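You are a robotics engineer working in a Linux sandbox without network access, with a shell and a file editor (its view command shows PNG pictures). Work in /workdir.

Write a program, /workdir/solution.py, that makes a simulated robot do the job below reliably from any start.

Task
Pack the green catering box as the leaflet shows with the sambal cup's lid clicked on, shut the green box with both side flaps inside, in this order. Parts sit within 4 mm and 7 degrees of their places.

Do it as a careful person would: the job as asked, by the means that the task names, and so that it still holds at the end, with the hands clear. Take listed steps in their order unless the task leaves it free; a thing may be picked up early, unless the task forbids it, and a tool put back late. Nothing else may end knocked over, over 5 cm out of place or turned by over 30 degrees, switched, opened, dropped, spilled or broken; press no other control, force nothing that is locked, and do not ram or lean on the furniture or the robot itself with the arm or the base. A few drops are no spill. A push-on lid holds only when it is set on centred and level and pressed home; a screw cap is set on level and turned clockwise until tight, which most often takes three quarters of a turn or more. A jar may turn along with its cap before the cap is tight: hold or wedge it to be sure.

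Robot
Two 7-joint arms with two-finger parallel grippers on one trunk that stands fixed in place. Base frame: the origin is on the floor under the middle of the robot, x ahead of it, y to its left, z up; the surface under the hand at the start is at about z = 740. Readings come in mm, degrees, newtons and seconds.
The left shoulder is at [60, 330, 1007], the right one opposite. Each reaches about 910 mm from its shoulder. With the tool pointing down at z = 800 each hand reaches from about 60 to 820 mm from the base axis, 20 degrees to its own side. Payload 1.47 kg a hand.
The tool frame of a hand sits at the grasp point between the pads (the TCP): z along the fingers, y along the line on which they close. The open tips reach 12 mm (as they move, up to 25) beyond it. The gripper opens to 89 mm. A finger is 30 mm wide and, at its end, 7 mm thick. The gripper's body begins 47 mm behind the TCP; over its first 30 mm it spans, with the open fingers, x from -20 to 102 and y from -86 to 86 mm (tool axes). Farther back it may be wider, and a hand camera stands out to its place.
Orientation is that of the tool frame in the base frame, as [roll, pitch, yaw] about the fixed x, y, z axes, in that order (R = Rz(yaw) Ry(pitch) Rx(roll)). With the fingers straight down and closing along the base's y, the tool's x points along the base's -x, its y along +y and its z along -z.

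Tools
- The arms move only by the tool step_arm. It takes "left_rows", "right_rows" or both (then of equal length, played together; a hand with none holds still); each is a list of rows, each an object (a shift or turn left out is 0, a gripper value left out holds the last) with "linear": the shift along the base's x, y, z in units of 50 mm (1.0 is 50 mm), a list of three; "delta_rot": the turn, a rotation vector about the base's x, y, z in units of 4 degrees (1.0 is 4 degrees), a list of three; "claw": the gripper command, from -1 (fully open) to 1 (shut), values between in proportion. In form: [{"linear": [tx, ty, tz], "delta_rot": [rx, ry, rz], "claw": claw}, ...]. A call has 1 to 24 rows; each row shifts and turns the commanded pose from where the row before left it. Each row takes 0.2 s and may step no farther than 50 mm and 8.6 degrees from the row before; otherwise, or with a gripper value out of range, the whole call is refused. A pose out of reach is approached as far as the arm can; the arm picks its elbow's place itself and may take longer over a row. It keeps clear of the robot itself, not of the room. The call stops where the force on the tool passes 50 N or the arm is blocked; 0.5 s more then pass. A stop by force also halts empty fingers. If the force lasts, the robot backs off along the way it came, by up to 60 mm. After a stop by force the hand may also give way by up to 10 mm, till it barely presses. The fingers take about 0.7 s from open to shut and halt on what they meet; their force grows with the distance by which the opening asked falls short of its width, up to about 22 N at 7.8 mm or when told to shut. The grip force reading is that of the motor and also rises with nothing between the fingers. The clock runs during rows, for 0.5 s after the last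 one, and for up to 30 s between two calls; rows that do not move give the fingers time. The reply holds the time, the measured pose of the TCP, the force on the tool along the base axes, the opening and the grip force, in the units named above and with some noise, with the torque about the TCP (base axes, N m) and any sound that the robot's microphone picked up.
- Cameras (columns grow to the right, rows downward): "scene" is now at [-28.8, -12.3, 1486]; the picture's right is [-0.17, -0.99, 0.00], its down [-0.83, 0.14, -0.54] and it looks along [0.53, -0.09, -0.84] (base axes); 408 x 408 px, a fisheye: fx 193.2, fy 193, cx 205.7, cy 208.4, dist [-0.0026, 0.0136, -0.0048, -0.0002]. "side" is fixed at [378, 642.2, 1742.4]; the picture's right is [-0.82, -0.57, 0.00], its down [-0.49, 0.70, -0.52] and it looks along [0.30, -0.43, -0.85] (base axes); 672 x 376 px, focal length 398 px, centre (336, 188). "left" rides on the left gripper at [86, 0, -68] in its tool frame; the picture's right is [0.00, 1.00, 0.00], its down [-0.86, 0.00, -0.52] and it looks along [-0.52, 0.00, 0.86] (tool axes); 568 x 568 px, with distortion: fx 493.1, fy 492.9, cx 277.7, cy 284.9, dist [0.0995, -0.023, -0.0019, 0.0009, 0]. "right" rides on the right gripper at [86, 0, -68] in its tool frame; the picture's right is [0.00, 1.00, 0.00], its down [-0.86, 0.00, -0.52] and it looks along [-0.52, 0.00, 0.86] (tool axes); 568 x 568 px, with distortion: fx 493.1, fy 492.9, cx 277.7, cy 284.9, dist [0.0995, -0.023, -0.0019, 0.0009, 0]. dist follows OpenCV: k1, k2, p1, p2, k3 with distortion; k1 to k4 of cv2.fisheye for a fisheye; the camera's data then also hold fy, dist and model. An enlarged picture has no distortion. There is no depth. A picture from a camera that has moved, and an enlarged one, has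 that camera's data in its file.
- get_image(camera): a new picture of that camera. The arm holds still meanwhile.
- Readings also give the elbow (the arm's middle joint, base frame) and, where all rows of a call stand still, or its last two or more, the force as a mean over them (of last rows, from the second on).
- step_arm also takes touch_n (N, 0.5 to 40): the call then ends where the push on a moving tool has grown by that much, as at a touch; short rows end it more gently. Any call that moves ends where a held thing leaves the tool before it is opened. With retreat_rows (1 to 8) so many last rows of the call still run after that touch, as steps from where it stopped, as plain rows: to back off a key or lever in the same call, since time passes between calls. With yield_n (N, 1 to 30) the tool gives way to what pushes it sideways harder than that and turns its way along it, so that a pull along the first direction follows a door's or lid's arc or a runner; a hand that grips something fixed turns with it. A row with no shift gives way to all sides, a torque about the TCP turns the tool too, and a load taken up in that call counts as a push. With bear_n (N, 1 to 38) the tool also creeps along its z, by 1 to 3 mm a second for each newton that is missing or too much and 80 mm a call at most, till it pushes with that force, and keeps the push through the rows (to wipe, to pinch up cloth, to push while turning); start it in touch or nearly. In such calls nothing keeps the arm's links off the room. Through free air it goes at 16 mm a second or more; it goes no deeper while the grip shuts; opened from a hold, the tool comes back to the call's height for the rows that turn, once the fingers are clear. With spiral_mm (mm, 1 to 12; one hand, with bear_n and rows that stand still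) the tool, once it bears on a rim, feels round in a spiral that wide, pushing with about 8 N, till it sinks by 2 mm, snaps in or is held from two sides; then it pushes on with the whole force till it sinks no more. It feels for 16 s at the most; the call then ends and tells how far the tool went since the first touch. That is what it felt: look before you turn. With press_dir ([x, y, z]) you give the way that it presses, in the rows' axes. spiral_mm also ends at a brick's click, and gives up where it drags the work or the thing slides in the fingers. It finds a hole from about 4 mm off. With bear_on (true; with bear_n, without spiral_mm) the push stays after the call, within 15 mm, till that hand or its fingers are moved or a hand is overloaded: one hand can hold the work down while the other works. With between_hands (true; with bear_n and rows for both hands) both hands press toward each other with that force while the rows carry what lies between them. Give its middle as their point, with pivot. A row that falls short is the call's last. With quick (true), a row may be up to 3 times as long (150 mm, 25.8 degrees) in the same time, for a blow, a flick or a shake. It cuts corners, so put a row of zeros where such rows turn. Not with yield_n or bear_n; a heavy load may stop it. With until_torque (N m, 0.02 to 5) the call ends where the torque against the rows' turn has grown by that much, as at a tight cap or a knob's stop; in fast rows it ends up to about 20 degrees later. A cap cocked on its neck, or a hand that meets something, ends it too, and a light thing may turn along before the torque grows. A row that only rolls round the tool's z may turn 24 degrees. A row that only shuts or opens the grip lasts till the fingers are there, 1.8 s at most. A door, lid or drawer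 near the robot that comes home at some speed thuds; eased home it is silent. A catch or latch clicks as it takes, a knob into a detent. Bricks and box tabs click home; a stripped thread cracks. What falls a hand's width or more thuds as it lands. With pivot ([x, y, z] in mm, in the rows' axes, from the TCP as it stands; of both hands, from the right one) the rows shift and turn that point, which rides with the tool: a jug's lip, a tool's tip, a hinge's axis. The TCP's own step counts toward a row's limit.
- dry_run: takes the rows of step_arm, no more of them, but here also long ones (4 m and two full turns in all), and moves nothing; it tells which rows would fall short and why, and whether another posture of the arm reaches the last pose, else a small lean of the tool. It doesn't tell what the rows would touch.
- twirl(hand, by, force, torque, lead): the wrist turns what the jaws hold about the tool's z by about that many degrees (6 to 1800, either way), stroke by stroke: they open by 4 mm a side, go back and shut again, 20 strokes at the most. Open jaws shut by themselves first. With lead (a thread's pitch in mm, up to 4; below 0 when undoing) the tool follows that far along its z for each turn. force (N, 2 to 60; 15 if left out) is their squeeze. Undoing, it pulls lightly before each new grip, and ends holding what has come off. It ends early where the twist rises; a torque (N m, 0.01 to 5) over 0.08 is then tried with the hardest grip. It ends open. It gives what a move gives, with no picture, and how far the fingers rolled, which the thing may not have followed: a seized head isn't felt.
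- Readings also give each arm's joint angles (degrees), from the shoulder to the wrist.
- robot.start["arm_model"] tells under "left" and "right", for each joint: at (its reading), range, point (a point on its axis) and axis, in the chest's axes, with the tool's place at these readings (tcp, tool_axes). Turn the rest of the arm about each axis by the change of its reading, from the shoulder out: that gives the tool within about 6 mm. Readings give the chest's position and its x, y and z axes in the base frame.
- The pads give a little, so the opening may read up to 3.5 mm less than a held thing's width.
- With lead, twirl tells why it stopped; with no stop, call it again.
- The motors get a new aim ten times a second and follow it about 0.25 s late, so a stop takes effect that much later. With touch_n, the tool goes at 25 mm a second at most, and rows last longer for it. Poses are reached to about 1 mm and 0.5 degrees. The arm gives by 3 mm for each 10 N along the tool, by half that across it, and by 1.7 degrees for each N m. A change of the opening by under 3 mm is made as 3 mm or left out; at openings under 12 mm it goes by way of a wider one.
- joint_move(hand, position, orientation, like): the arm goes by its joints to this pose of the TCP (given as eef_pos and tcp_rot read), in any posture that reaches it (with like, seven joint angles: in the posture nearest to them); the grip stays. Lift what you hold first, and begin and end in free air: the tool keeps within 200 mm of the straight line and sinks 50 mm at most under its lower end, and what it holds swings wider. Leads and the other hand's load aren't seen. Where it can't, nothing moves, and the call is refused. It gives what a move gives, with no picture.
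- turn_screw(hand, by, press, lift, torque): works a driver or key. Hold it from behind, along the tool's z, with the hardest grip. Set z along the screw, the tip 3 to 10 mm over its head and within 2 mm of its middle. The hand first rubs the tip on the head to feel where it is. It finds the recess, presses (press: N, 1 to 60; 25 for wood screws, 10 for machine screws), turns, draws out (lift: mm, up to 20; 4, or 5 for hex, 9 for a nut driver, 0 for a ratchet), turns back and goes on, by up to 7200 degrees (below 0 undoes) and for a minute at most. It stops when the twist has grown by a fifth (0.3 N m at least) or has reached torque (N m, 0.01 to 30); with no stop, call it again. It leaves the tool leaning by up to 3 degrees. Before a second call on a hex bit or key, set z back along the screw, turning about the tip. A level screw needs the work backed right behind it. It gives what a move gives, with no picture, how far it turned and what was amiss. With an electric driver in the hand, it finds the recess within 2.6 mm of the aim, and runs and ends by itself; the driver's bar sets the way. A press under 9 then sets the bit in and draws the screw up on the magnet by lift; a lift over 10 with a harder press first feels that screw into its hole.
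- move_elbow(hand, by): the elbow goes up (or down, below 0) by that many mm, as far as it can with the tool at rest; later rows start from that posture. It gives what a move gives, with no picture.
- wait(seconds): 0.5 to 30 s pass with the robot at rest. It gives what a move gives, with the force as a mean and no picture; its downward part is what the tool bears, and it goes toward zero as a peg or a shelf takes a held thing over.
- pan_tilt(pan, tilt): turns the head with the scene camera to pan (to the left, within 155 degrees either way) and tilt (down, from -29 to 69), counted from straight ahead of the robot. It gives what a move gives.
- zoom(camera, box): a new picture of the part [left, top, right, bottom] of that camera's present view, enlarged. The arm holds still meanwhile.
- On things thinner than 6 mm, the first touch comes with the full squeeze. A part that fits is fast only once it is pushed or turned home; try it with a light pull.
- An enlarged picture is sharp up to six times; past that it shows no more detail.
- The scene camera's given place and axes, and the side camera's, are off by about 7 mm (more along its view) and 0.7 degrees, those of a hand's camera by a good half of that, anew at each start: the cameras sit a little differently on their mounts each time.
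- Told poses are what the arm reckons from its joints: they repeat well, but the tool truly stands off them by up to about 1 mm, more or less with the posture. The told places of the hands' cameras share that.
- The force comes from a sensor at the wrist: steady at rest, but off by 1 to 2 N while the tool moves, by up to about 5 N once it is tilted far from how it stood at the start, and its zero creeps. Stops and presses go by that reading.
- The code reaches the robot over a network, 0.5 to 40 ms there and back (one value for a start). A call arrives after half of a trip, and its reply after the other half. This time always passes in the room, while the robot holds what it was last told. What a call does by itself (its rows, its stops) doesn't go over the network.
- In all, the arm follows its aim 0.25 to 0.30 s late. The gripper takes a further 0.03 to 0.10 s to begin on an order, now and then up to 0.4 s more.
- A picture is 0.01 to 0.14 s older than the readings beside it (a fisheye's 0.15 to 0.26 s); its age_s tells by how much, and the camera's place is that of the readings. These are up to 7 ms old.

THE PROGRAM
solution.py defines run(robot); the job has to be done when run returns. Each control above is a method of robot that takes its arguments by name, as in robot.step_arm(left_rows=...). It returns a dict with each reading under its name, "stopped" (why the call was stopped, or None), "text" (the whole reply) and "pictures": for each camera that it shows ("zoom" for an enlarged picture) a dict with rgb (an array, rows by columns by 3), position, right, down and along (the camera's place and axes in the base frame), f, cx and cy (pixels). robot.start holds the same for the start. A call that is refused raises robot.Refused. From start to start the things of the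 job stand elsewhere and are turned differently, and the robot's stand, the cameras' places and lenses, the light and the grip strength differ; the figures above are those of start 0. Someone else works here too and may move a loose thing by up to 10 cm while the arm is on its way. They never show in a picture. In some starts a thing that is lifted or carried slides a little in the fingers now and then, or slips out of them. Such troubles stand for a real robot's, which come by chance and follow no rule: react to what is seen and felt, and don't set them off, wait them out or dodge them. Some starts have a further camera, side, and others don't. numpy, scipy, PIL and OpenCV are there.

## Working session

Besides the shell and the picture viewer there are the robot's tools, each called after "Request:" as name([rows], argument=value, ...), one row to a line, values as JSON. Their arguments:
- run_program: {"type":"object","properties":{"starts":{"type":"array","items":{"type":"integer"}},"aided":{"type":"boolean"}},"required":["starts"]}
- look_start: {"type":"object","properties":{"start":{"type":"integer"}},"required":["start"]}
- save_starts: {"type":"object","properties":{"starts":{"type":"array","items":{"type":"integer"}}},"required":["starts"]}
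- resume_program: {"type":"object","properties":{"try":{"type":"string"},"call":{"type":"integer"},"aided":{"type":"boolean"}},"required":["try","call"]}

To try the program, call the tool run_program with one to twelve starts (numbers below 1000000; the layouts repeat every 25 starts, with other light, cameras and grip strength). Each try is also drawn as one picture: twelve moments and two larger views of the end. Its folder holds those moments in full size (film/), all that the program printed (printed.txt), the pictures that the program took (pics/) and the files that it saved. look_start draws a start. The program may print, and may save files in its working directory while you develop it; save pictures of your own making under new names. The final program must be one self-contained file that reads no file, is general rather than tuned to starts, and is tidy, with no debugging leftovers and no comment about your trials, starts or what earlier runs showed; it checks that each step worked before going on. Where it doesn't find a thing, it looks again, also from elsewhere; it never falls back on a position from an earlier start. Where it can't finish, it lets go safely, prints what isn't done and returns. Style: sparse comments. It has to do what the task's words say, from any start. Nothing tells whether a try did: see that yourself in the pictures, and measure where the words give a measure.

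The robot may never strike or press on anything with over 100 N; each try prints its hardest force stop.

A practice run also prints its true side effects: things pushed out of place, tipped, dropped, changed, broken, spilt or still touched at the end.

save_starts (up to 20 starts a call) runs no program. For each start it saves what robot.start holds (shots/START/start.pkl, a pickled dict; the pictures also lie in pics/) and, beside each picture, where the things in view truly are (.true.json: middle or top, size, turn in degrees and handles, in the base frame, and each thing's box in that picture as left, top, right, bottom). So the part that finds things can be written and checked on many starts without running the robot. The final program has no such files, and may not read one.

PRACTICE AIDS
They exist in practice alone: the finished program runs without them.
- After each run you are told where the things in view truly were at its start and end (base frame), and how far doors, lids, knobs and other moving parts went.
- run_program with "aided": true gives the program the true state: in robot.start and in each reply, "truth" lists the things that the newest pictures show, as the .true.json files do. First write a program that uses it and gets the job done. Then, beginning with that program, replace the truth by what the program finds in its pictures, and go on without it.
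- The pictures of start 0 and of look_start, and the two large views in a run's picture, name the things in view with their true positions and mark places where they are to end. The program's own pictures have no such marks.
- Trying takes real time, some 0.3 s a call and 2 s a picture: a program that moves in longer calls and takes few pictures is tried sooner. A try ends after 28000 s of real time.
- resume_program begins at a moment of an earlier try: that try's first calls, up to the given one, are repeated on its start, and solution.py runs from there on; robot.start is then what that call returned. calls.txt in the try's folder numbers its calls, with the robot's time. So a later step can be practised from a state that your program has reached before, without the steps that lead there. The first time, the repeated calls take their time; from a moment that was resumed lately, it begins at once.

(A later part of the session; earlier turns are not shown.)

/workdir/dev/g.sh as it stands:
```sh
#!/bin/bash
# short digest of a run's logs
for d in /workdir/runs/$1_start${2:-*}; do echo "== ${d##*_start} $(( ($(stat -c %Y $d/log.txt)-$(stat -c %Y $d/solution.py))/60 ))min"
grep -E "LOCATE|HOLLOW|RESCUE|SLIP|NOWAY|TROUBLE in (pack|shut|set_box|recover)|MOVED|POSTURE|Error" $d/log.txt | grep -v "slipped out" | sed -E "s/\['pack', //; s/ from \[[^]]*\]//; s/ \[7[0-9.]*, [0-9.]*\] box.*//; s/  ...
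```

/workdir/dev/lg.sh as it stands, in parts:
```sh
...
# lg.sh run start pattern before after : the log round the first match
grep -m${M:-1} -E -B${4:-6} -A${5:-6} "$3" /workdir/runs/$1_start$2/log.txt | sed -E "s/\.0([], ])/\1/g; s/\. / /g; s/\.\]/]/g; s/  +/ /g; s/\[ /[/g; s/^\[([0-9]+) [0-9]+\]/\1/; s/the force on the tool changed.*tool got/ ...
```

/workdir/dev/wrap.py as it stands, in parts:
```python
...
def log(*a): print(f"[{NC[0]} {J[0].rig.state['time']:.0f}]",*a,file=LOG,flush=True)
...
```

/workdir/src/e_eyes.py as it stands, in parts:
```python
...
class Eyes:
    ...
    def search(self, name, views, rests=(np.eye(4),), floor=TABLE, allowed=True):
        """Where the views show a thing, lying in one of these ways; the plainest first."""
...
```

```bash
cd /workdir; for d in runs/05[367]_* runs/06[235]_*; do echo "${d#runs/} $(grep -E 'tuck_in step_ 1[5-7] 3\.|tuck_in step_ 1[5-7] 4\.' $d/trace.txt | grep -E ' w[0-5]\.' | sed -E 's/.* (w[0-9.]+ g[0-9.]+) F\[(.*)\]/\1 F\2 |/' | tr -s ' ' | tr '\n' ' ')"; done | awk 'NF>2' | cut -c1-110
```

```text
053_start38 w3.1 g0.2 F0. 0.2 0.6 | w0.8 g23.8 F0.8 0.3 0. | 
053_start42 w0.3 g23.3 F-0.1 -0.2 -0.9 | w3.6 g0.1 F 1.1 -0.8 0.6 | 
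053_start54 w0.4 g3.6 F 0.2 0.1 -0.2 | w0.8 g3.5 F-0.6 -0.8 0.6 | 
053_start55 w0.7 g3.8 F 0. 0.9 -0.8 | w0.4 g4.0 F-0.8 -0.3 -0.5 | 
053_start64 w0.4 g3.8 F-0.6 0.3 0.8 | w0.4 g5.1 F0.5 0.4 0.3 | 
056_start57 w3.3 g0.1 F0.6 1.2 0.5 | w0.3 g22.0 F 0.7 -0.9 -0.2 | 
056_start59 w0.4 g22.6 F0. 1.1 0.6 | w2.7 g0.2 F 1.7 -0.2 0.7 | 
056_start60 w0.3 g22.6 F-0.9 -1.4 0. | w3.2 g0.0 F0. 0.5 0.3 | 
056_start61 w3.6 g0.1 F 0.5 -0.2 0.6 | w0.3 g23.6 F 0.9 -1. -0.6 | 
056_start63 w3.5 g0.0 F 0.2 -0.2 0.7 | w0.4 g22.3 F 0.5 -0.5 -1.2 | 
056_start65 w0.4 g23.3 F-0.6 1.7 -0.1 | w3.2 g0.0 F 0.2 0.5 -0.9 | 
057_start41 w3.6 g0.1 F0.6 0.1 0.2 | w0.3 g3.1 F-0.4 -1.1 0. | 
057_start43 w3.6 g0.1 F0.3 0.2 0. | w0.4 g15.7 F 0.2 -1.6 -0.4 | 
057_start67 w3.6 g0.1 F 1.2 -0.3 0.3 | w0.3 g5.0 F 0.2 -0.3 -0.7 | 
057_start69 w0.4 g1.9 F-0.2 -0.5 0. | w0.8 g2.9 F-0.3 -0.3 -0.6 | 
057_start72 w0.4 g23.4 F-0.5 0. -0.2 | w4.0 g0.1 F-0.4 -0.6 -1.3 | 
057_start73 w0.4 g20.4 F 0.4 1. -1.4 | w3.2 g0.1 F-0.2 0.3 -0.3 | 
057_start74 w3.1 g0.1 F0.4 0.3 0. | w3.5 g0.2 F 0.4 -0.3 0. | 
062_start100 w3.6 g0.0 F-0.2 0. 0.3 | w0.4 g23.4 F 1.4 -0.4 0.4 | 
062_start101 w3.2 g0.1 F-0.7 0.2 -0.5 | w3.7 g0.0 F 0.1 -0.2 0.5 | 
062_start102 w4.0 g0.1 F-0.8 0. -0.3 | w3.5 g0.0 F-0.5 0.5 -0.2 | 
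062_start103 w0.3 g3.3 F 0.1 -0.2 0.8 | w0.7 g5.4 F 0.9 -1.8 2.1 | 
062_start104 w0.4 g23.6 F-1.1 0.1 0.3 | w0.4 g23.2 F 0.3 -1.1 -1.3 | 
062_start105 w0.3 g23.2 F0.9 1.5 0.6 | w0.3 g22.9 F-0.4 -0.2 -1.5 | 
062_start106 w3.2 g0.3 F0.1 0.9 1.1 | w0.7 g21.4 F0.1 0.4 0.7 | 
062_start107 w0.4 g3.8 F 1.1 0.7 -0.4 | w3.6 g0.0 F 0.1 -0.2 0.4 | 
062_start109 w3.6 g0.1 F-0.1 0.8 -0.1 | w3.6 g0.0 F 0. -0.4 -0.7 | 
063_start111 w0.4 g22.6 F 0.2 -0.6 1.2 | w2.7 g0.0 F-0.5 -0.3 0.8 | 
063_start112 w0.7 g3.8 F 1. 0.8 -0.2 | w0.7 g4.3 F 0.5 -0.5 -0.7 | 
063_start113 w0.8 g5.0 F-0.1 0.4 -0.7 | w4.0 g0.2 F 0.4 -0.4 -0.2 | 
063_start114 w3.6 g0.1 F 0. -0.3 0. | w0.8 g21.1 F-0.6 -1.3 1.5 | 
063_start115 w0.4 g23.0 F 0.5 0.7 -1.2 | w3.2 g0.2 F-0.5 0.2 -0.1 | 
063_start118 w3.2 g0.0 F0.2 0.3 0.2 | w3.2 g0.0 F 0.1 -0.6 0. | 
063_start120 w0.3 g23.0 F-0.1 0.2 -0.2 | w0.3 g4.2 F-0.6 -0.5 -0.1 | 
065_start110 w0.3 g23.4 F-0.5 0. -1.9 | w2.9 g0.4 F-0.3 0.3 -0.3 | 
065_start117 w3.6 g0.1 F-1. 0.1 1.4 | w0.3 g2.9 F-0.2 0.5 -0.7 | 
065_start119 w3.6 g0.1 F-0.3 0.1 -0.1 | w3.6 g0.1 F 0.4 -0.1 1. | 
065_start121 w2.9 g0.0 F-0.2 0. -0.3 | w3.5 g0.1 F 0.4 -0.3 -0.6 | 
065_start122 w0.4 g23.0 F0.8 1.7 0.2 | w0.8 g3.5 F-0.5 -0.2 0.3 | 
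065_start123 w0.3 g22.9 F0. 0.9 0.7 | w2.6 g0.0 F0.7 0.2 0.3 | 
065_start124 w0.4 g23.4 F0.3 0.6 0.5 | w3.2 g0.1 F 0.2 -0.1 0.8 | 
065_start125 w0.5 g2.8 F0.6 0.1 0. | w4.1 g0.1 F-0.7 -1. 0.4 | 
065_start126 w3.1 g0.1 F 0.2 0.4 -0.2 | w2.8 g0.0 F-0.4 0.6 -0.1 | 
065_start127 w0.4 g15.0 F-0.7 -0.3 -1.2 | w0.4 g15.3 F 0.7 -0.2 -1.1 | 
065_start129 w3.2 g0.1 F-1.3 0. 0.5 | w0.3 g4.7 F-0.9 0.4 0.1 | 
```

```bash
cd /workdir; cat src/b_arm.py
```

```text
# ---------------------------------------------------------------- the arms

Load = collections.namedtuple('Load', 'name pose shape origin way')


class Arm:
    def __init__(self, rig, name):
        self.rig, self.name = rig, name
        self.side = 1 if name == 'left' else -1
        model, chest = rig.state['arm_model'][name], np.array(rig.state['chest position'])
        self.zero, self.limits = np.array(model['at']), np.array(model['range'])
        self.pivots, self.axes = np.array(model['point']) + chest, unit(np.array(model['axis']))
        self.tool = shift(*(model['tcp'] + chest))
        self.tool[:3, :3] = np.array(model['tool_axes']).T
        self.mount = self.told_mount = inv(self.pose) @ camera_pose(rig.state['pictures'][name])
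        self.grey = np.full(3, 128, np.float32)
        self.rest = viewpoint([430, 0, 790], 590, 90 * self.side, -44)
        self.other = self.load = None

    def read(self, key):
        return np.array(self.rig.state[f'{self.name}_{key}'], float)

    @property
    def pose(self):
        pose = shift(*self.read('eef_pos'))
        pose[:3, :3] = Rotation.from_euler('xyz', self.read('tcp_rot'), degrees=True).as_matrix()
        return pose

    @property
    def width(self):
        return float(self.read('grip_width'))

    @property
    def force(self):
        return self.read('contact_force')

    @property
    def burden(self):
        return carried(self.load.pose, self.load.shape) if self.load else []

    def azimuth(self, point):
        return bearing(np.asarray(point)[..., :2] - self.pivots[0, :2])

    def twist(self, pose):
        """The camera's heading, counted from the way the arm points."""
        return wrap(bearing(pose[..., :3, 1]) + 90 - self.azimuth(pose[..., :3, 3]))

    def forward(self, joints):
        """The tool's poses, and a point on each joint's axis and its direction."""
        turn, offset = np.eye(3)[None], np.zeros((len(joints), 3))
        points, axes = [], []
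        for angle, pivot, axis in zip((joints - self.zero).T, self.pivots, self.axes):
            points.append(turn @ pivot + offset)
            axes.append(np.broadcast_to(turn @ axis, offset.shape))
            turn = turn @ Rotation.from_rotvec(np.outer(angle, axis), degrees=True).as_matrix()
            offset = points[-1] - turn @ pivot
        poses = np.tile(np.eye(4), (len(joints), 1, 1))
        poses[:, :3, :3], poses[:, :3, 3] = turn, offset
        return poses @ self.tool, np.stack(points, 1), np.stack(axes, 1)

    def leeway(self, poses, points, obstacles):
        """How far the arm stays from the wall on the right, from the other shoulder and from the tall things ahead."""
        hand = poses[:, 1] @ np.array([(111, 0, -80, 1), (0, 70, -60, 1), (0, -70, -60, 1)]).T - 10
        tall = [(middle, half) for middle, half in obstacles if middle[2, 3] > TABLE + 70 and middle[0, 3] > 200]
        gaps = [points[:, 2:, 1] - (90, 90, 75, 75, 60) - self.rig.wall, hand - self.rig.wall,
                norm(points[:, 4:] - self.other.pivots[0]) - 220]
        gaps += [distances(spots, tall) - 66 for spots in np.linspace(points[:, 4], points[:, 3], 6)[:3] if tall]
        return np.hstack(gaps).min(1)

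    def converge(self, joints, poses, rounds, swivel=False):
        """Moves joint angles by the least that reaches the poses; the third joint only if it may swivel."""
        for _ in range(rounds):
            reached, points, axes = self.forward(joints)
            error = np.hstack([(poses - reached)[:, :3, 3], 250 * np.radians(turn_between(reached, poses))])
            jac = np.concatenate([np.cross(axes, reached[:, None, :3, 3] - points), 250 * axes], -1)
            jac[:, 2] *= swivel
            step = np.linalg.solve(jac.transpose(0, 2, 1) @ jac + 100 * np.eye(6), error[..., None])
            step = np.degrees(jac @ step)[..., 0]
            joints = joints + step * np.minimum(1, 25 / (np.abs(step).max(1, keepdims=True) + 1e-9))
            joints[:, 3] = np.maximum(joints[:, 3], 30)
        return joints, points, norm(error)

    def solve(self, poses, spare=0.0, obstacles=()):
        """Joint angles with the elbow up, and whether each pose is within easy reach."""
        poses = np.asarray(poses).reshape(-1, 4, 4)
        joints = np.tile([0.0, 10, 0, 100, 0, 70, 0], (len(poses), 1))
        joints[:, 0], joints[:, 6] = -self.side * self.azimuth(poses[:, :3, 3]), self.side * self.twist(poses)
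        joints, points, error = self.converge(joints, poses, 18)
        room = np.c_[joints - self.limits[:, 0] - 6, self.limits[:, 1] - joints - 6, 159 - joints[:, 3],
                     joints[:, 3] - 32, joints[:, 5] - 9, self.leeway(poses, points, obstacles) / 2 + 2]
        return joints, (error < 1) & (room.min(1) > spare)

    def steady_rows(self, poses):
        """How many of the poses the arm can follow before its elbow has drifted aside."""
        joints = self.read('joint angles')[None]
        for row, pose in enumerate(poses):
            joints = self.converge(joints, pose[None], 3, swivel=True)[0]
            if abs(joints[0, 2]) > 22:
                return max(row, 1)
        return len(poses)

    def glide(self, a, b, share):
        """Poses between a and b that keep the wrist off its stop."""
        heading = [self.twist(p) + self.azimuth(p[:3, 3]) for p in (a, b)]
        first = rz(-heading[0]) @ a
        tilt = turn_between(first, rz(-heading[1]) @ b)
        poses = np.array([rz(heading[0] + s * (heading[1] - heading[0])) @ spin(s * tilt) @ first for s in share])
        poses[:, :3, 3] = a[:3, 3] + np.outer(share, b[:3, 3] - a[:3, 3])
        return poses

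    def path(self, stops, step=40.0, turn=8.0):
        """One pose a row, from the first stop through the others, resting for a row at each corner."""
        poses = [stops[0]]
        for a, b in zip(stops, stops[1:]):
            probe = self.glide(a, b, np.linspace(0, 1, 5))
            angle = norm(turn_between(probe[:-1], probe[1:])).max() * 4
            rows = max(1, int(np.ceil(max(norm(b[:3, 3] - a[:3, 3]) / step, angle / turn))))
            poses += [*self.glide(a, b, np.arange(1, rows + 1) / rows), b]
        return np.array(poses[:-1])

    def grip(self, width):
        self.rig.call('step_arm', **{f'{self.name}_rows': [{'claw': float(np.clip(1 - 2 * width / OPEN, -1, 1))}]})

    def swing(self, pose, joints):
        """Goes to a pose in free air by the joints."""
        angles = Rotation.from_matrix(pose[:3, :3]).as_euler('xyz', degrees=True)
        return self.rig.call('joint_move', hand=self.name, position=pose[:3, 3].tolist(), orientation=angles.tolist(),
                             like=joints.tolist())['stopped']


class Rig:
    def __init__(self, robot):
        self.robot, self.state, self.heard, self.wall = robot, dict(robot.start), '', NEAREST_WALL
        self.arms = self.left, self.right = Arm(self, 'left'), Arm(self, 'right')
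        self.left.other, self.right.other = self.right, self.left

    def call(self, tool, **arguments):
        try:
            reply = getattr(self.robot, tool)(**arguments)
        except self.robot.Refused as refusal:
            raise Trouble(f'{tool} was refused: {refusal}')
        self.state.update(reply)
        self.heard += str(reply.get('heard', ''))
        return reply

    def play(self, paths, **options):
        """Runs the arms' paths together and lets them come to rest; returns why they stopped early, if they did."""
        steps = np.array([np.r_[np.c_[np.diff(poses[:, :3, 3], axis=0) / 50, turn_between(poses[:-1], poses[1:]) / 4], np.zeros((2, 6))]
                          for poses in paths.values()])
        parts = (np.maximum(norm(steps[..., :3]), norm(steps[..., 3:]) / 2.1).max(0) + 1).astype(int)
        steps = np.repeat(steps / parts[:, None], parts, 1)
        for first in range(0, parts.sum(), 24):
            rows = {f'{arm.name}_rows': [{'linear': row[:3].tolist(), 'delta_rot': row[3:].tolist()} for row in some]
                    for arm, some in zip(paths, steps[:, first:first + 24])}
            stopped = self.call('step_arm', **rows, **options)['stopped']
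            if stopped:
                return stopped
        return None


def viewpoint(target, distance, heading, slant=0.0):
    """The tool pose whose camera faces target: from straight above, or slanted toward heading."""
    return shift(*target) @ rz(heading) @ ry(-slant) @ rz(-90) @ rx(180) @ shift(z=-distance) @ inv(MOUNT)
```

```bash
cd /workdir; cat runs/065_start122/printed.txt | cut -c1-250; awk '/\] pack tofu/{f=1} /\] pack tempeh/{f=0} f' runs/065_start122/log.txt | sed -E "s/\.0([], ])/\1/g; s/\. / /g; s/\.\]/]/g; s/  +/ /g; s/\[ /[/g; s/^\[([0-9]+) [0-9]+\]/\1/" | grep -vE "fit (box|liner|drumstick|rice|cap)|search|unload|recover" | cut -c1-170 | head -80
```

```text
Trying again: the liner slipped out of the fingers
Trying again: the rice slipped out of the fingers
Trying again: the tofu slipped out of the fingers
Trying again: the tofu is not in its place
Trying again: the cucumber slipped out of the fingers
^^^^^^^^^^^^^^^^^^^^^^^^^^^^^^^^^^^^^^^^^^^^^^^^^^^^^^^^^^^^^^^^^^^^^^^^^^^^^^^^^^
  File "solution.py", line 2180, in call
    if _time.time()-BEGAN>WALL[0]: raise RuntimeError('wall time is up')
                                   ^^^^^^^^^^^^^^^^^^^^^^^^^^^^^^^^^^^^^
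RuntimeError: wall time is up

t=1292 cpu=120 line[-0.  -1.  -1.5]0 drum[ 0.1  0.5 -0.5]0 rice[-0.2  0.3 -1.5]0 cup[-0.4 -0.5 -1.5] cap[-0.4  0.5 -0.5] tofu[ 0.6  0.  -1. ]1 temp[ 0.2 -1.  -1.5]3 cucu[-1.4 -3.2 -1. ]-1
384 pack tofu
384 take tofu
390 fit tofu [101] 1.00 moved 0.9 err [-0.6 0.5 0.5] 0.3 
393 fit tofu [102] 0.87 moved 0.6 err [-0.1 0.4 0.5] 0.4 
397 fit tofu [103] 0.65 moved 0.8 err [-0.5 -0.3 0.5] 0.3 
398 grip 25.8 25.6 0.8
399 took right 90/0 cost 28 width 25.6 force 1.1
399 bring right
401 held 104 err [-0.1 -0.4 68.9] -0.6 tilt 0 25.2 0.1 J3 -1.0
401 fit tofu [104] 0.07 moved 2.9 err [-0.2 -3.2 69.1] -0.6 
404 SLIP tofu ['pack', 'bring'] from [768.7 -355.2 744 ] at [768.6 -355 812.4] lies [769, -355, 758] -70 tilt 0 [744, 773] box [431.7 1.6]
404 TROUBLE in bring the tofu slipped out of the fingers
404 TROUBLE in pack the tofu slipped out of the fingers
405 hunt tofu
421 LOCATE tofu [108, 109, 110, 111] 0.94 tilt 0 true 0 err [-1.1 -0.8 0.5] in False
421 inspect
429 pack tofu
429 take tofu
433 fit tofu [114] 0.99 moved 0.1 err [-0.4 1.3 0.5] 0.3 
436 fit tofu [115] 0.89 moved 0.2 err [-0.1 1.3 0.5] 0.3 
439 fit tofu [116] 0.64 moved 0.8 err [-0.2 0.5 0.5] 0.3 
440 grip 25.8 26 0.2
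442 STOP step_arm stopped in row 1 (right hand): the held thing left the tool; the commanded pose is now the measured one l[-5,-18,0,103,13,96,86] r[-1,64,-2,49,2,68,-23]
444 STOP step_arm stopped in row 1 (right hand): the held thing left the tool; the commanded pose is now the measured one l[-5,-18,0,103,13,96,86] r[-1,64,-2,49,2,67,-23]
444 grip 22.4 22.8 0.0
446 STOP step_arm stopped in row 1 (right hand): the held thing left the tool; the commanded pose is now the measured one l[-5,-18,0,103,13,96,86] r[-1,64,-2,49,2,67,-23]
446 grip 21.2 23.7 0.1
448 STOP step_arm stopped in row 1 (right hand): the held thing left the tool; the commanded pose is now the measured one l[-5,-18,0,103,13,96,86] r[-1,64,-2,49,2,67,-23]
448 grip 18.9 19.6 2.7
449 took right 90/0 cost 30 width 19.2 force 2.1
449 bring right
451 held 117 err [-0.2 -1.2 0.6] -1.7 tilt 0 19.2 1.3 J3 -2.5
451 fit tofu [117] 0.34 moved 3.1 err [-0.2 2.1 1.8] -1.6 
455 held 118 err [-0.5 -0.8 0.7] -1.4 tilt 0 19.2 1.4 J3 7.1
455 fit tofu [118] 0.42 moved 6.1 err [-1.6 -5.4 -3.4] -1 
455 fit tofu [118] 0.26 moved 1.1 err [-0.5 0.3 0.7] -1.4 
457 held 119 err [0.5 -1.3 0.4] -1.4 tilt 1 19.2 1.8 J3 1.1
457 fit tofu [119] 0.36 moved 6.1 err [-0.5 -6.5 -3.6] -1 
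457 fit tofu [119] 0.24 moved 1 err [0.5 -0.3 0.4] -1.4 
457 put right
457 lower right
458 STOP step_arm stopped in row 4 (right hand): the force on the tool changed by as much as was asked; the commanded pose now lies on the row's line, as far along as the
459 held 120 err [0.4 -1.3 0.4] -1.5 tilt 0 19.2 0.6 J3 1.1
459 BEFORE tofu[0.6 0 10 ]1 tilt 0 box [432, 2, 769] -90 line[-0 -1 -0.5]0 lid -9.8 hand r 90/0
462 held 121 err [-1.5 -1.3 11.4] -2.5 tilt 0 28 0.1 J3 1.1
462 AFTER tofu[2.6 0 -1 ]2 tilt 0 box [432, 2, 769] -90 line[-0 -1 -0.5]0 lid -9.8 hand r 90/0
463 inspect
473 fit tofu [122, 123] 0.56 moved 4.6 err [1.9 -0.8 0.5] -0.1 
473 slide cap
484 creep 0.9 True 7 [0.2 0 -5.3] [-0.2 -0.2 2.7] snap
486 slide tofu
499 creep 0.9 True 9 [0 -0.2 -7.6] [-0.1 -0.6 1.3] snap
501 inspect
506 fit tofu [124, 125] 0.48 moved 4.5 err [2.5 -0.6 0.5] -0.7 
506 TROUBLE in pack the tofu is not in its place
506 hunt tofu
519 LOCATE tofu [128, 129, 130, 131] 0.77 tilt 0 true 0 err [-0.3 -1.8 0.5] in True
519 inspect
523 fit tofu [132, 133] 0.62 moved 4 err [2 0.6 0.5] -0.3 
523 pack tofu
523 slide tofu
539 creep 0.9 True 10 [0.1 0.7 -8 ] [0 -0.4 1.4] snap
541 inspect
546 fit tofu [134, 135] 0.68 moved 1.2 err [1.7 0.5 0.5] -0.3 
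546 slide tofu
559 creep 0.9 True 10 [0.1 0.2 -8.8] [-0.3 0 1.8] snap
561 inspect
566 fit tofu [136, 137] 0.67 moved 1.6 err [2.3 0.8 0.5] 0.1 
566 slide cap
580 creep 0.9 True 7 [0.1 -0.4 -4.6] [0.1 0.4 2.3] snap
582 slide tofu
596 creep 0.9 True 8 [0 0.2 -7.2] [-0.5 -0.1 1.4] snap
598 inspect
603 fit tofu [138, 139] 0.59 moved 0.8 err [2.3 0.8 0.5] -1.1 
603 ALL line[1 -1 -0.5]0 drum[1.1 0.5 -0.5]0 rice[0.8 0.3 -1.5]-1 cup[0.6 -0.5 -1.5] cap[0.6 -0.5 -0.5] tofu[1.6 0 -1 ]1
603 RESULT tofu[1.6 0 -1 ]1 believed [1.5 0.4] l[-5,-18,-1,103,13,96,86] r[42,-19,1,153,-10,15,14]
```

```bash
cd /workdir; awk '($1>=393 && $1<=402) || ($1>=436 && $1<=451)' runs/065_start122/trace.txt | sed -E 's/\[-?[0-9]+, -?[0-9]+, -?[0-9]+, -?[0-9]+, -?[0-9]+, -?[0-9]+, -?[0-9]+\]//g'| cut -c1-150; cat > /tmp/c.py <<'E'
import glob,re
for f in sorted(glob.glob('runs/05[3-7]_*/log.txt')+glob.glob('runs/06[2-5]_*/log.txt')):
    cur=None; out=[]
    for l in open(f):
        if '] take ' in l:
            cur=[] if 'take tofu' in l else None
            if cur is not None: out.append(cur)
        elif cur is not None:
            m=re.search(r'grip ([\d.]+) ([\d.]+) ([\d.]+)',l)
            if m: cur.append(f'{float(m[1]):.1f}>{m[2]}/{m[3]}')
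            if 'STOP' in l and 'left the tool' in l: cur.append('L')
            m=re.search(r'took .* width ([\d.]+) force ([\d.]+)',l)
            if m: cur.append(f'={m[1]}/{m[2]}')
            if 'SLIP' in l: cur.append('SLIP'+('@lift' if abs(float(l.split('from [')[1].split()[0])-float(l.split(' at [')[1].split()[0]))<3 else '')); cur=None
            elif '] put' in l: cur=None
    if out: print(f[5:17],' || '.join(' '.join(c) for c in out))
E
python3 /tmp/c.py | cut -c1-200
```

```text
394 pack/take step_ 3 1.2s r [ 768.7 -355.7  828.8]  w44.4 g0.1 F[-0.7  0.4  0.2]
395 pack/take step_ 7 2.8s r [ 768.7 -354.8  783. ]  w44.4 g0.0 F[-0.8  0.4  0.2]
396 pack/take step_ 3 1.1s r [ 768.6 -355.6  783.6]  w44.4 g0.0 F[-0.8  0.2  0.2]
398 pack/take step_ 1 1.1s r [ 768.6 -355.5  783.6]  w25.6 g0.8 F[-0.5  0.4  0.3]
399 pack/take wait 0 1.0s
400 pack/bring step_ 6 1.8s r [ 768.5 -355.3  852. ]  w25.2 g0.1 F[-0.6  0.4  0. ]
402 pack/bring wait 0 1.6s
437 pack/take step_ 3 1.2s r [ 767.8 -355.7  827.6]  w43.5 g0.0 F[-0.8  0.4  0.6]
438 pack/take step_ 7 2.7s r [ 767.9 -355.9  783.8]  w43.5 g0.0 F[-0.5  0.3  0.5]
440 pack/take step_ 1 1.1s r [ 767.9 -355.9  783.8]  w26.0 g0.2 F[-0.7  0.4  0.5]
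441 pack/take wait 0 1.0s
442 pack/take step_ 1 1.3s r [ 768.  -355.9  783.2]  w24.4 g0.1 F[-0.7  0.5  0.4]
443 pack/take wait 0 1.0s
444 pack/take step_ 1 1.3s r [ 768.1 -355.9  782.7]  w22.8 g0.0 F[-0.8  0.1  0.4]
445 pack/take wait 0 1.0s
446 pack/take step_ 1 1.5s r [ 768.1 -356.2  782.2]  w23.7 g0.1 F[-0.8  0.1  0.5]
447 pack/take wait 0 1.1s
448 pack/take step_ 1 1.4s r [ 768.1 -356.2  782.3]  w19.6 g2.7 F[-0.9  0.3  0.4]
449 pack/take wait 0 1.0s
450 pack/bring step_ 6 1.8s r [ 768.  -355.9  850.4]  w19.2 g1.3 F[-0.7  0.3  0.1]
053_start38/ 25.8>26.1/0.4 24.1>23.8/1.4 =23.8/1.6
053_start41/ 25.8>26.0/0.1 =23.5/1.7 L SLIP@lift || 25.8>26.0/0.0 =23.5/1.2 || 25.8>26.0/0.0 L L 22.9>23.2/0.1 21.5>21.6/1.7 =21.6/2.4
053_start42/ 25.8>25.7/0.3 23.7>23.1/1.3 =23.1/1.8
053_start52/ 25.8>25.6/1.2 =25.6/0.8 SLIP@lift || 25.8>26.0/0.0 =23.6/1.6
053_start54/ 25.8>25.7/0.5 23.7>23.8/1.7 =23.8/1.3
053_start55/ 25.8>26.3/0.2 24.3>24.1/1.2 =24.1/1.6
053_start64/ 25.8>25.6/0.4 L 23.6>23.7/0.1 21.7>21.6/2.2 =21.6/1.3
055_start41/ 25.8>26.0/0.1 =23.5/1.2
055_start52/ 25.8>26.0/0.5 L 22.0>22.0/2.0 =22.0/1.5
055_start56/ 25.8>25.6/0.4 23.6>23.6/1.5 =23.6/1.5
055_start58/ 25.8>25.9/0.1 23.9>23.6/1.1 =23.6/0.9
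055_start62/ 25.8>25.5/0.1 23.5>23.3/1.7 =23.3/1.6
055_start66/ 25.8>25.9/0.0 23.9>23.7/1.0 =23.7/2.0
055_start70/ 25.8>26.4/0.0 24.4>23.8/1.1 =23.8/1.4
056_start41/ 25.8>26.0/0.0 =23.5/0.9
056_start57/ 25.8>25.7/0.1 23.7>23.1/1.5 =23.1/1.6
056_start59/ 25.8>25.8/0.0 23.8>23.6/1.3 =23.6/1.5 || 25.8>25.5/0.1 23.5>23.2/1.9 =23.2/1.9
056_start60/ 25.8>25.7/0.6 L 23.7>24.0/0.1 22.0>21.6/1.0 =21.6/0.8
056_start61/ 25.8>25.7/0.1 23.7>23.1/1.5 =23.1/1.6
056_start63/ 25.8>25.5/0.1 23.5>23.1/1.7 =23.1/1.4
056_start65/ 25.8>26.0/0.1 =23.6/1.2
057_start41/ 25.8>25.5/0.2 23.5>23.2/2.0 =23.2/1.3
057_start43/ 25.8>25.6/0.8 23.6>23.5/1.8 =23.5/1.6
057_start67/ 25.8>25.7/0.6 23.7>23.1/1.8 =23.1/1.5
057_start69/ 25.8>25.8/0.0 23.8>23.6/1.9 =23.6/1.1
057_start72/ 25.8>25.6/0.1 23.6>23.2/1.5 =23.2/1.9
057_start73/ 25.8>25.6/0.1 23.6>23.6/1.3 =23.6/1.5
057_start74/ 25.8>25.5/1.2 =25.5/0.6
062_start100 25.8>25.6/0.1 23.6>23.0/1.8 =23.0/1.8
062_start101 25.8>26.0/0.2 =23.7/2.0
062_start102 25.8>25.5/0.3 23.5>23.5/1.6 =23.5/1.7
062_start103 25.8>25.5/0.3 23.5>23.4/2.1 =23.4/1.4
062_start104 25.8>25.6/0.1 23.6>23.6/1.3 =23.6/1.3
062_start105 25.8>25.9/0.6 23.9>23.7/1.6 =23.7/1.5
062_start106 25.8>26.0/0.2 =23.7/1.0
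062_start107 25.8>25.6/0.7 23.6>23.6/1.4 =23.6/1.3
062_start108 25.8>26.0/0.2 =23.7/1.5
062_start109 25.8>25.7/0.4 L 23.7>26.0/0.0 21.1>21.2/2.2 =21.2/2.2 L SLIP || 25.8>26.0/0.1 21.6>21.9/1.1 =21.9/2.2
063_start111 25.8>25.7/0.0 L 23.7>24.6/0.4 L 22.6>22.6/0.1 21.0>21.1/2.8 =21.1/1.9
063_start112 25.8>25.6/0.2 23.6>23.0/1.5 =23.8/1.7
063_start113 25.8>26.4/0.4 24.4>23.7/1.5 =23.7/1.6
063_start114 25.8>26.0/0.1 L 22.4>22.0/2.0 =22.0/0.7
063_start115 25.8>26.0/0.1 =23.6/1.0
063_start118 25.8>25.9/0.5 23.9>23.7/1.2 =23.7/1.1
063_start119 25.8>26.0/0.8 =23.5/1.7
063_start120 25.8>26.4/0.1 24.4>23.5/1.3 =23.5/1.3
065_start110 25.8>25.9/1.3 =25.9/0.7 SLIP@lift || 25.8>25.9/0.0 23.9>23.7/1.2 =23.7/1.3
065_start117 25.8>26.0/0.0 =24.0/0.8
065_start119 25.8>25.6/0.8 23.6>23.5/1.3 =23.5/1.4
065_start121 25.8>26.0/0.0 =23.5/1.0
065_start122 25.8>25.6/0.8 =25.6/1.1 SLIP@lift || 25.8>26.0/0.2 L L 22.4>22.8/0.0 L 21.2>23.7/0.1 L 18.9>19.6/2.7 =19.2/2.1
065_start123 25.8>26.1/0.3 24.1>23.8/1.6 =23.8/1.3
065_start124 25.8>26.0/0.1 =23.7/1.1
065_start125 25.8>25.9/0.0 23.9>23.5/1.6 =23.5/1.6
065_start126 25.8>26.0/0.1 =23.5/1.6
065_start127 25.8>26.1/0.2 24.1>24.2/2.2 =23.8/1.3
065_start129 25.8>26.2/0.1 24.2>23.7/1.8 =23.7/1.3
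```

```bash
cd /workdir; N=30 dev/g.sh 065 128; ls runs/065_start128/ runs/065_start128/film; cat runs/065_start128/printed.txt | cut -c1-200 | head; grep -E "SLIP" runs/065_start128/log.txt | cut -c1-250; grep -hE "SLIP drumstick" runs/0[4-6]*/log.txt | sed -E 's/.*lies//' | cut -c1-80
```

```text
== 128 35min
68 SLIP liner 'bring'] at [426.1 269.9 812.4] lies [432, 279, 753] 45 tilt 0
82 LOCATE liner [26, 27, 28, 29] 0.98 tilt 0 true 0 err [ 0.6 -0.4 0. ] in False
133 SLIP drumstick 'bring'] at [696.7 252.5 810. ] lies [698, 254, 826] -91 tilt 1 [809, 843] box [465. -3.3]
134 MOVED drumstick [698, 254, 826] -> [698, 253, 837] -91 1 recover
135 MOVED drumstick [698, 253, 837] -> [559, 210, 1039] 37 75 recover/hunt
136 MOVED drumstick [559, 210, 1039] -> [647, 111, 752] 12 156 recover/hunt
151 LOCATE drumstick [46, 47, 48, 49] 0.78 tilt 17 true 145 err [ 1.9 -4.2 9.6] in False
157 RESCUE drumstick 2s left cost 10 pick 10/0 place 0/-0 tilt 15 at [659.4 64.1 741.5] w 39/60
200 LOCATE drumstick [61, 62, 63, 64] 0.77 tilt 14 true 145 err [ 0.9 -4.2 9.5] in False
200 RESCUE drumstick 2s left cost 10 pick 1/0 place 0/0 tilt 15 at [659.2 64.1 741.9] w 39/60
243 LOCATE drumstick [74, 75, 76, 77] 0.77 tilt 16 true 145 err [ 1.7 -3.8 9.4] in False
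243 RESCUE drumstick 2s left cost 9 pick 0/0 place 0/-0 tilt 15 at [659.1 64.1 742.1] w 39/60
283 LOCATE drumstick [87, 88, 89, 90] 0.78 tilt 16 true 145 err [ 1.2 -4.4 9.5] in False
283 RESCUE drumstick 1s left cost 9 pick 0/0 place 0/-0 tilt 15 at [659.4 64.1 741.4] w 39/60
323 LOCATE drumstick [100, 101, 102, 103] 0.78 tilt 14 true 145 err [ 1.5 -4.3 9.2] in False
323 RESCUE drumstick 2s left cost 10 pick 1/0 place 0/-0 tilt 15 at [659.5 64.1 741.2] w 39/60
366 LOCATE drumstick [113, 114, 115, 116] 0.77 tilt 15 true 145 err [ 0.7 -4.4 8.9] in False
366 TROUBLE in pack the drumstick is out of reach
379 LOCATE drumstick [119, 120, 121, 122] 0.78 tilt 15 true 145 err [ 0.5 -4.5 8.8] in False
383 RESCUE drumstick 2s left cost 9 pick 0/0 place 0/0 tilt 15 at [659.3 64.1 741.8] w 39/60
428 LOCATE drumstick [134, 135, 136, 137] 0.79 tilt 16 true 145 err [ 1.1 -3.9 9.4] in False
428 RESCUE drumstick 2s left cost 10 pick 0/0 place 0/-0 tilt 15 at [659.5 64.1 741.3] w 39/60
469 LOCATE drumstick [147, 148, 149, 150] 0.77 tilt 14 true 145 err [ 1.1 -4. 8.8] in False
469 RESCUE drumstick 2s left cost 10 pick 0/0 place 0/0 tilt 15 at [659.1 64.1 742.3] w 39/60
510 LOCATE drumstick [160, 161, 162, 163] 0.77 tilt 15 true 145 err [ 1.3 -4.3 9.7] in False
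510 RESCUE drumstick 2s left cost 9 pick 0/-0 place 0/0 tilt 15 at [659.1 64.1 742.3] w 39/60
555 LOCATE drumstick [173, 174, 175, 176] 0.77 tilt 16 true 145 err [ 0.9 -3.7 10.1] in False
555 RESCUE drumstick 2s left cost 10 pick 0/-0 place 0/-0 tilt 15 at [659.5 64.1 741.1] w 39/60
597 LOCATE drumstick [186, 187, 188, 189] 0.77 tilt 15 true 145 err [ 1. -3.7 8.7] in False
597 TROUBLE in pack the drumstick is out of reach
runs/065_start128/:
calls.txt
film
film.png
log.txt
pics
printed.txt
rescue_157.pkl
rescue_200.pkl
rescue_243.pkl
rescue_283.pkl
rescue_323.pkl
rescue_383.pkl
rescue_428.pkl
rescue_469.pkl
rescue_510.pkl
rescue_555.pkl
rescue_614.pkl
rescue_659.pkl
rescue_699.pkl
rescue_739.pkl
shots.pkl
solution.py
state_114.pkl
trace.txt

runs/065_start128/film:
00_0s.png
01_53s.png
02_95s.png
03_163s.png
04_227s.png
05_307s.png
06_428s.png
07_591s.png
08_775s.png
09_963s.png
10_1126s.png
11_1276s.png
Trying again: the liner slipped out of the fingers
Trying again: the drumstick slipped out of the fingers
Trying again: the drumstick is out of reach
Trying again: the drumstick is out of reach
   like=joints.tolist())['stopped']
                         ^^^^^^^^^^^^^^^^^^^^^
  File "solution.py", line 2180, in call
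    if _time.time()-BEGAN>WALL[0]: raise RuntimeError('wall time is up')
                                   ^^^^^^^^^^^^^^^^^^^^^^^^^^^^^^^^^^^^^
RuntimeError: wall time is up
[68 128]   SLIP liner ['pack', 'bring'] from [439.9 310.1 740. ] at [426.1 269.9 812.4] lies [432.0, 279.0, 753.0] 45.0 tilt 0 [740.0, 766.0] box [464.9  -2.6]
[133 233]   SLIP drumstick ['pack', 'bring'] from [696.5 250.6 744. ] at [696.7 252.5 810. ] lies [698.0, 254.0, 826.0] -91.0 tilt 1 [809.0, 843.0] box [465.   -3.3]
 [518.0, 175.0, 758.0] -97.0 tilt 74 [728.0, 787.0] box [434.6 -33.3]
 [525.0, 178.0, 758.0] -87.0 tilt 74 [728.0, 787.0] box [434.4 -33.3]
 [529.0, 182.0, 758.0] -78.0 tilt 74 [728.0, 787.0] box [434.4 -33.4]
 [534.0, 186.0, 758.0] -71.0 tilt 74 [728.0, 787.0] box [434.4 -33.3]
 [560.0, 207.0, 756.0] -64.0 tilt 0 [740.0, 772.0] box [434.4 -33.1]
 [502.0, 251.0, 756.0] -86.0 tilt 0 [740.0, 772.0] box [466.5  35.6]
 [471.0, -221.0, 756.0] -86.0 tilt 0 [740.0, 772.0] box [401.6   0.6]
 [431.0, -228.0, 752.0] -63.0 tilt 167 [724.0, 780.0] box [402.7   1.4]
 [504.0, 261.0, 756.0] -74.0 tilt 0 [740.0, 772.0] box [422.   7.]
 [505.0, 184.0, 756.0] -91.0 tilt 0 [740.0, 772.0] box [422.2   7. ]
 [460.0, 135.0, 758.0] -79.0 tilt 74 [728.0, 787.0] box [434.1 -36. ]
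 [477.0, 191.0, 756.0] 22.0 tilt 0 [740.0, 772.0] box [434.2 -36.1]
 [739.0, 222.0, 760.0] -66.0 tilt 0 [744.0, 776.0] box [466.1   0.1]
 [698.0, 254.0, 826.0] -91.0 tilt 1 [809.0, 843.0] box [465.   -3.3]
```

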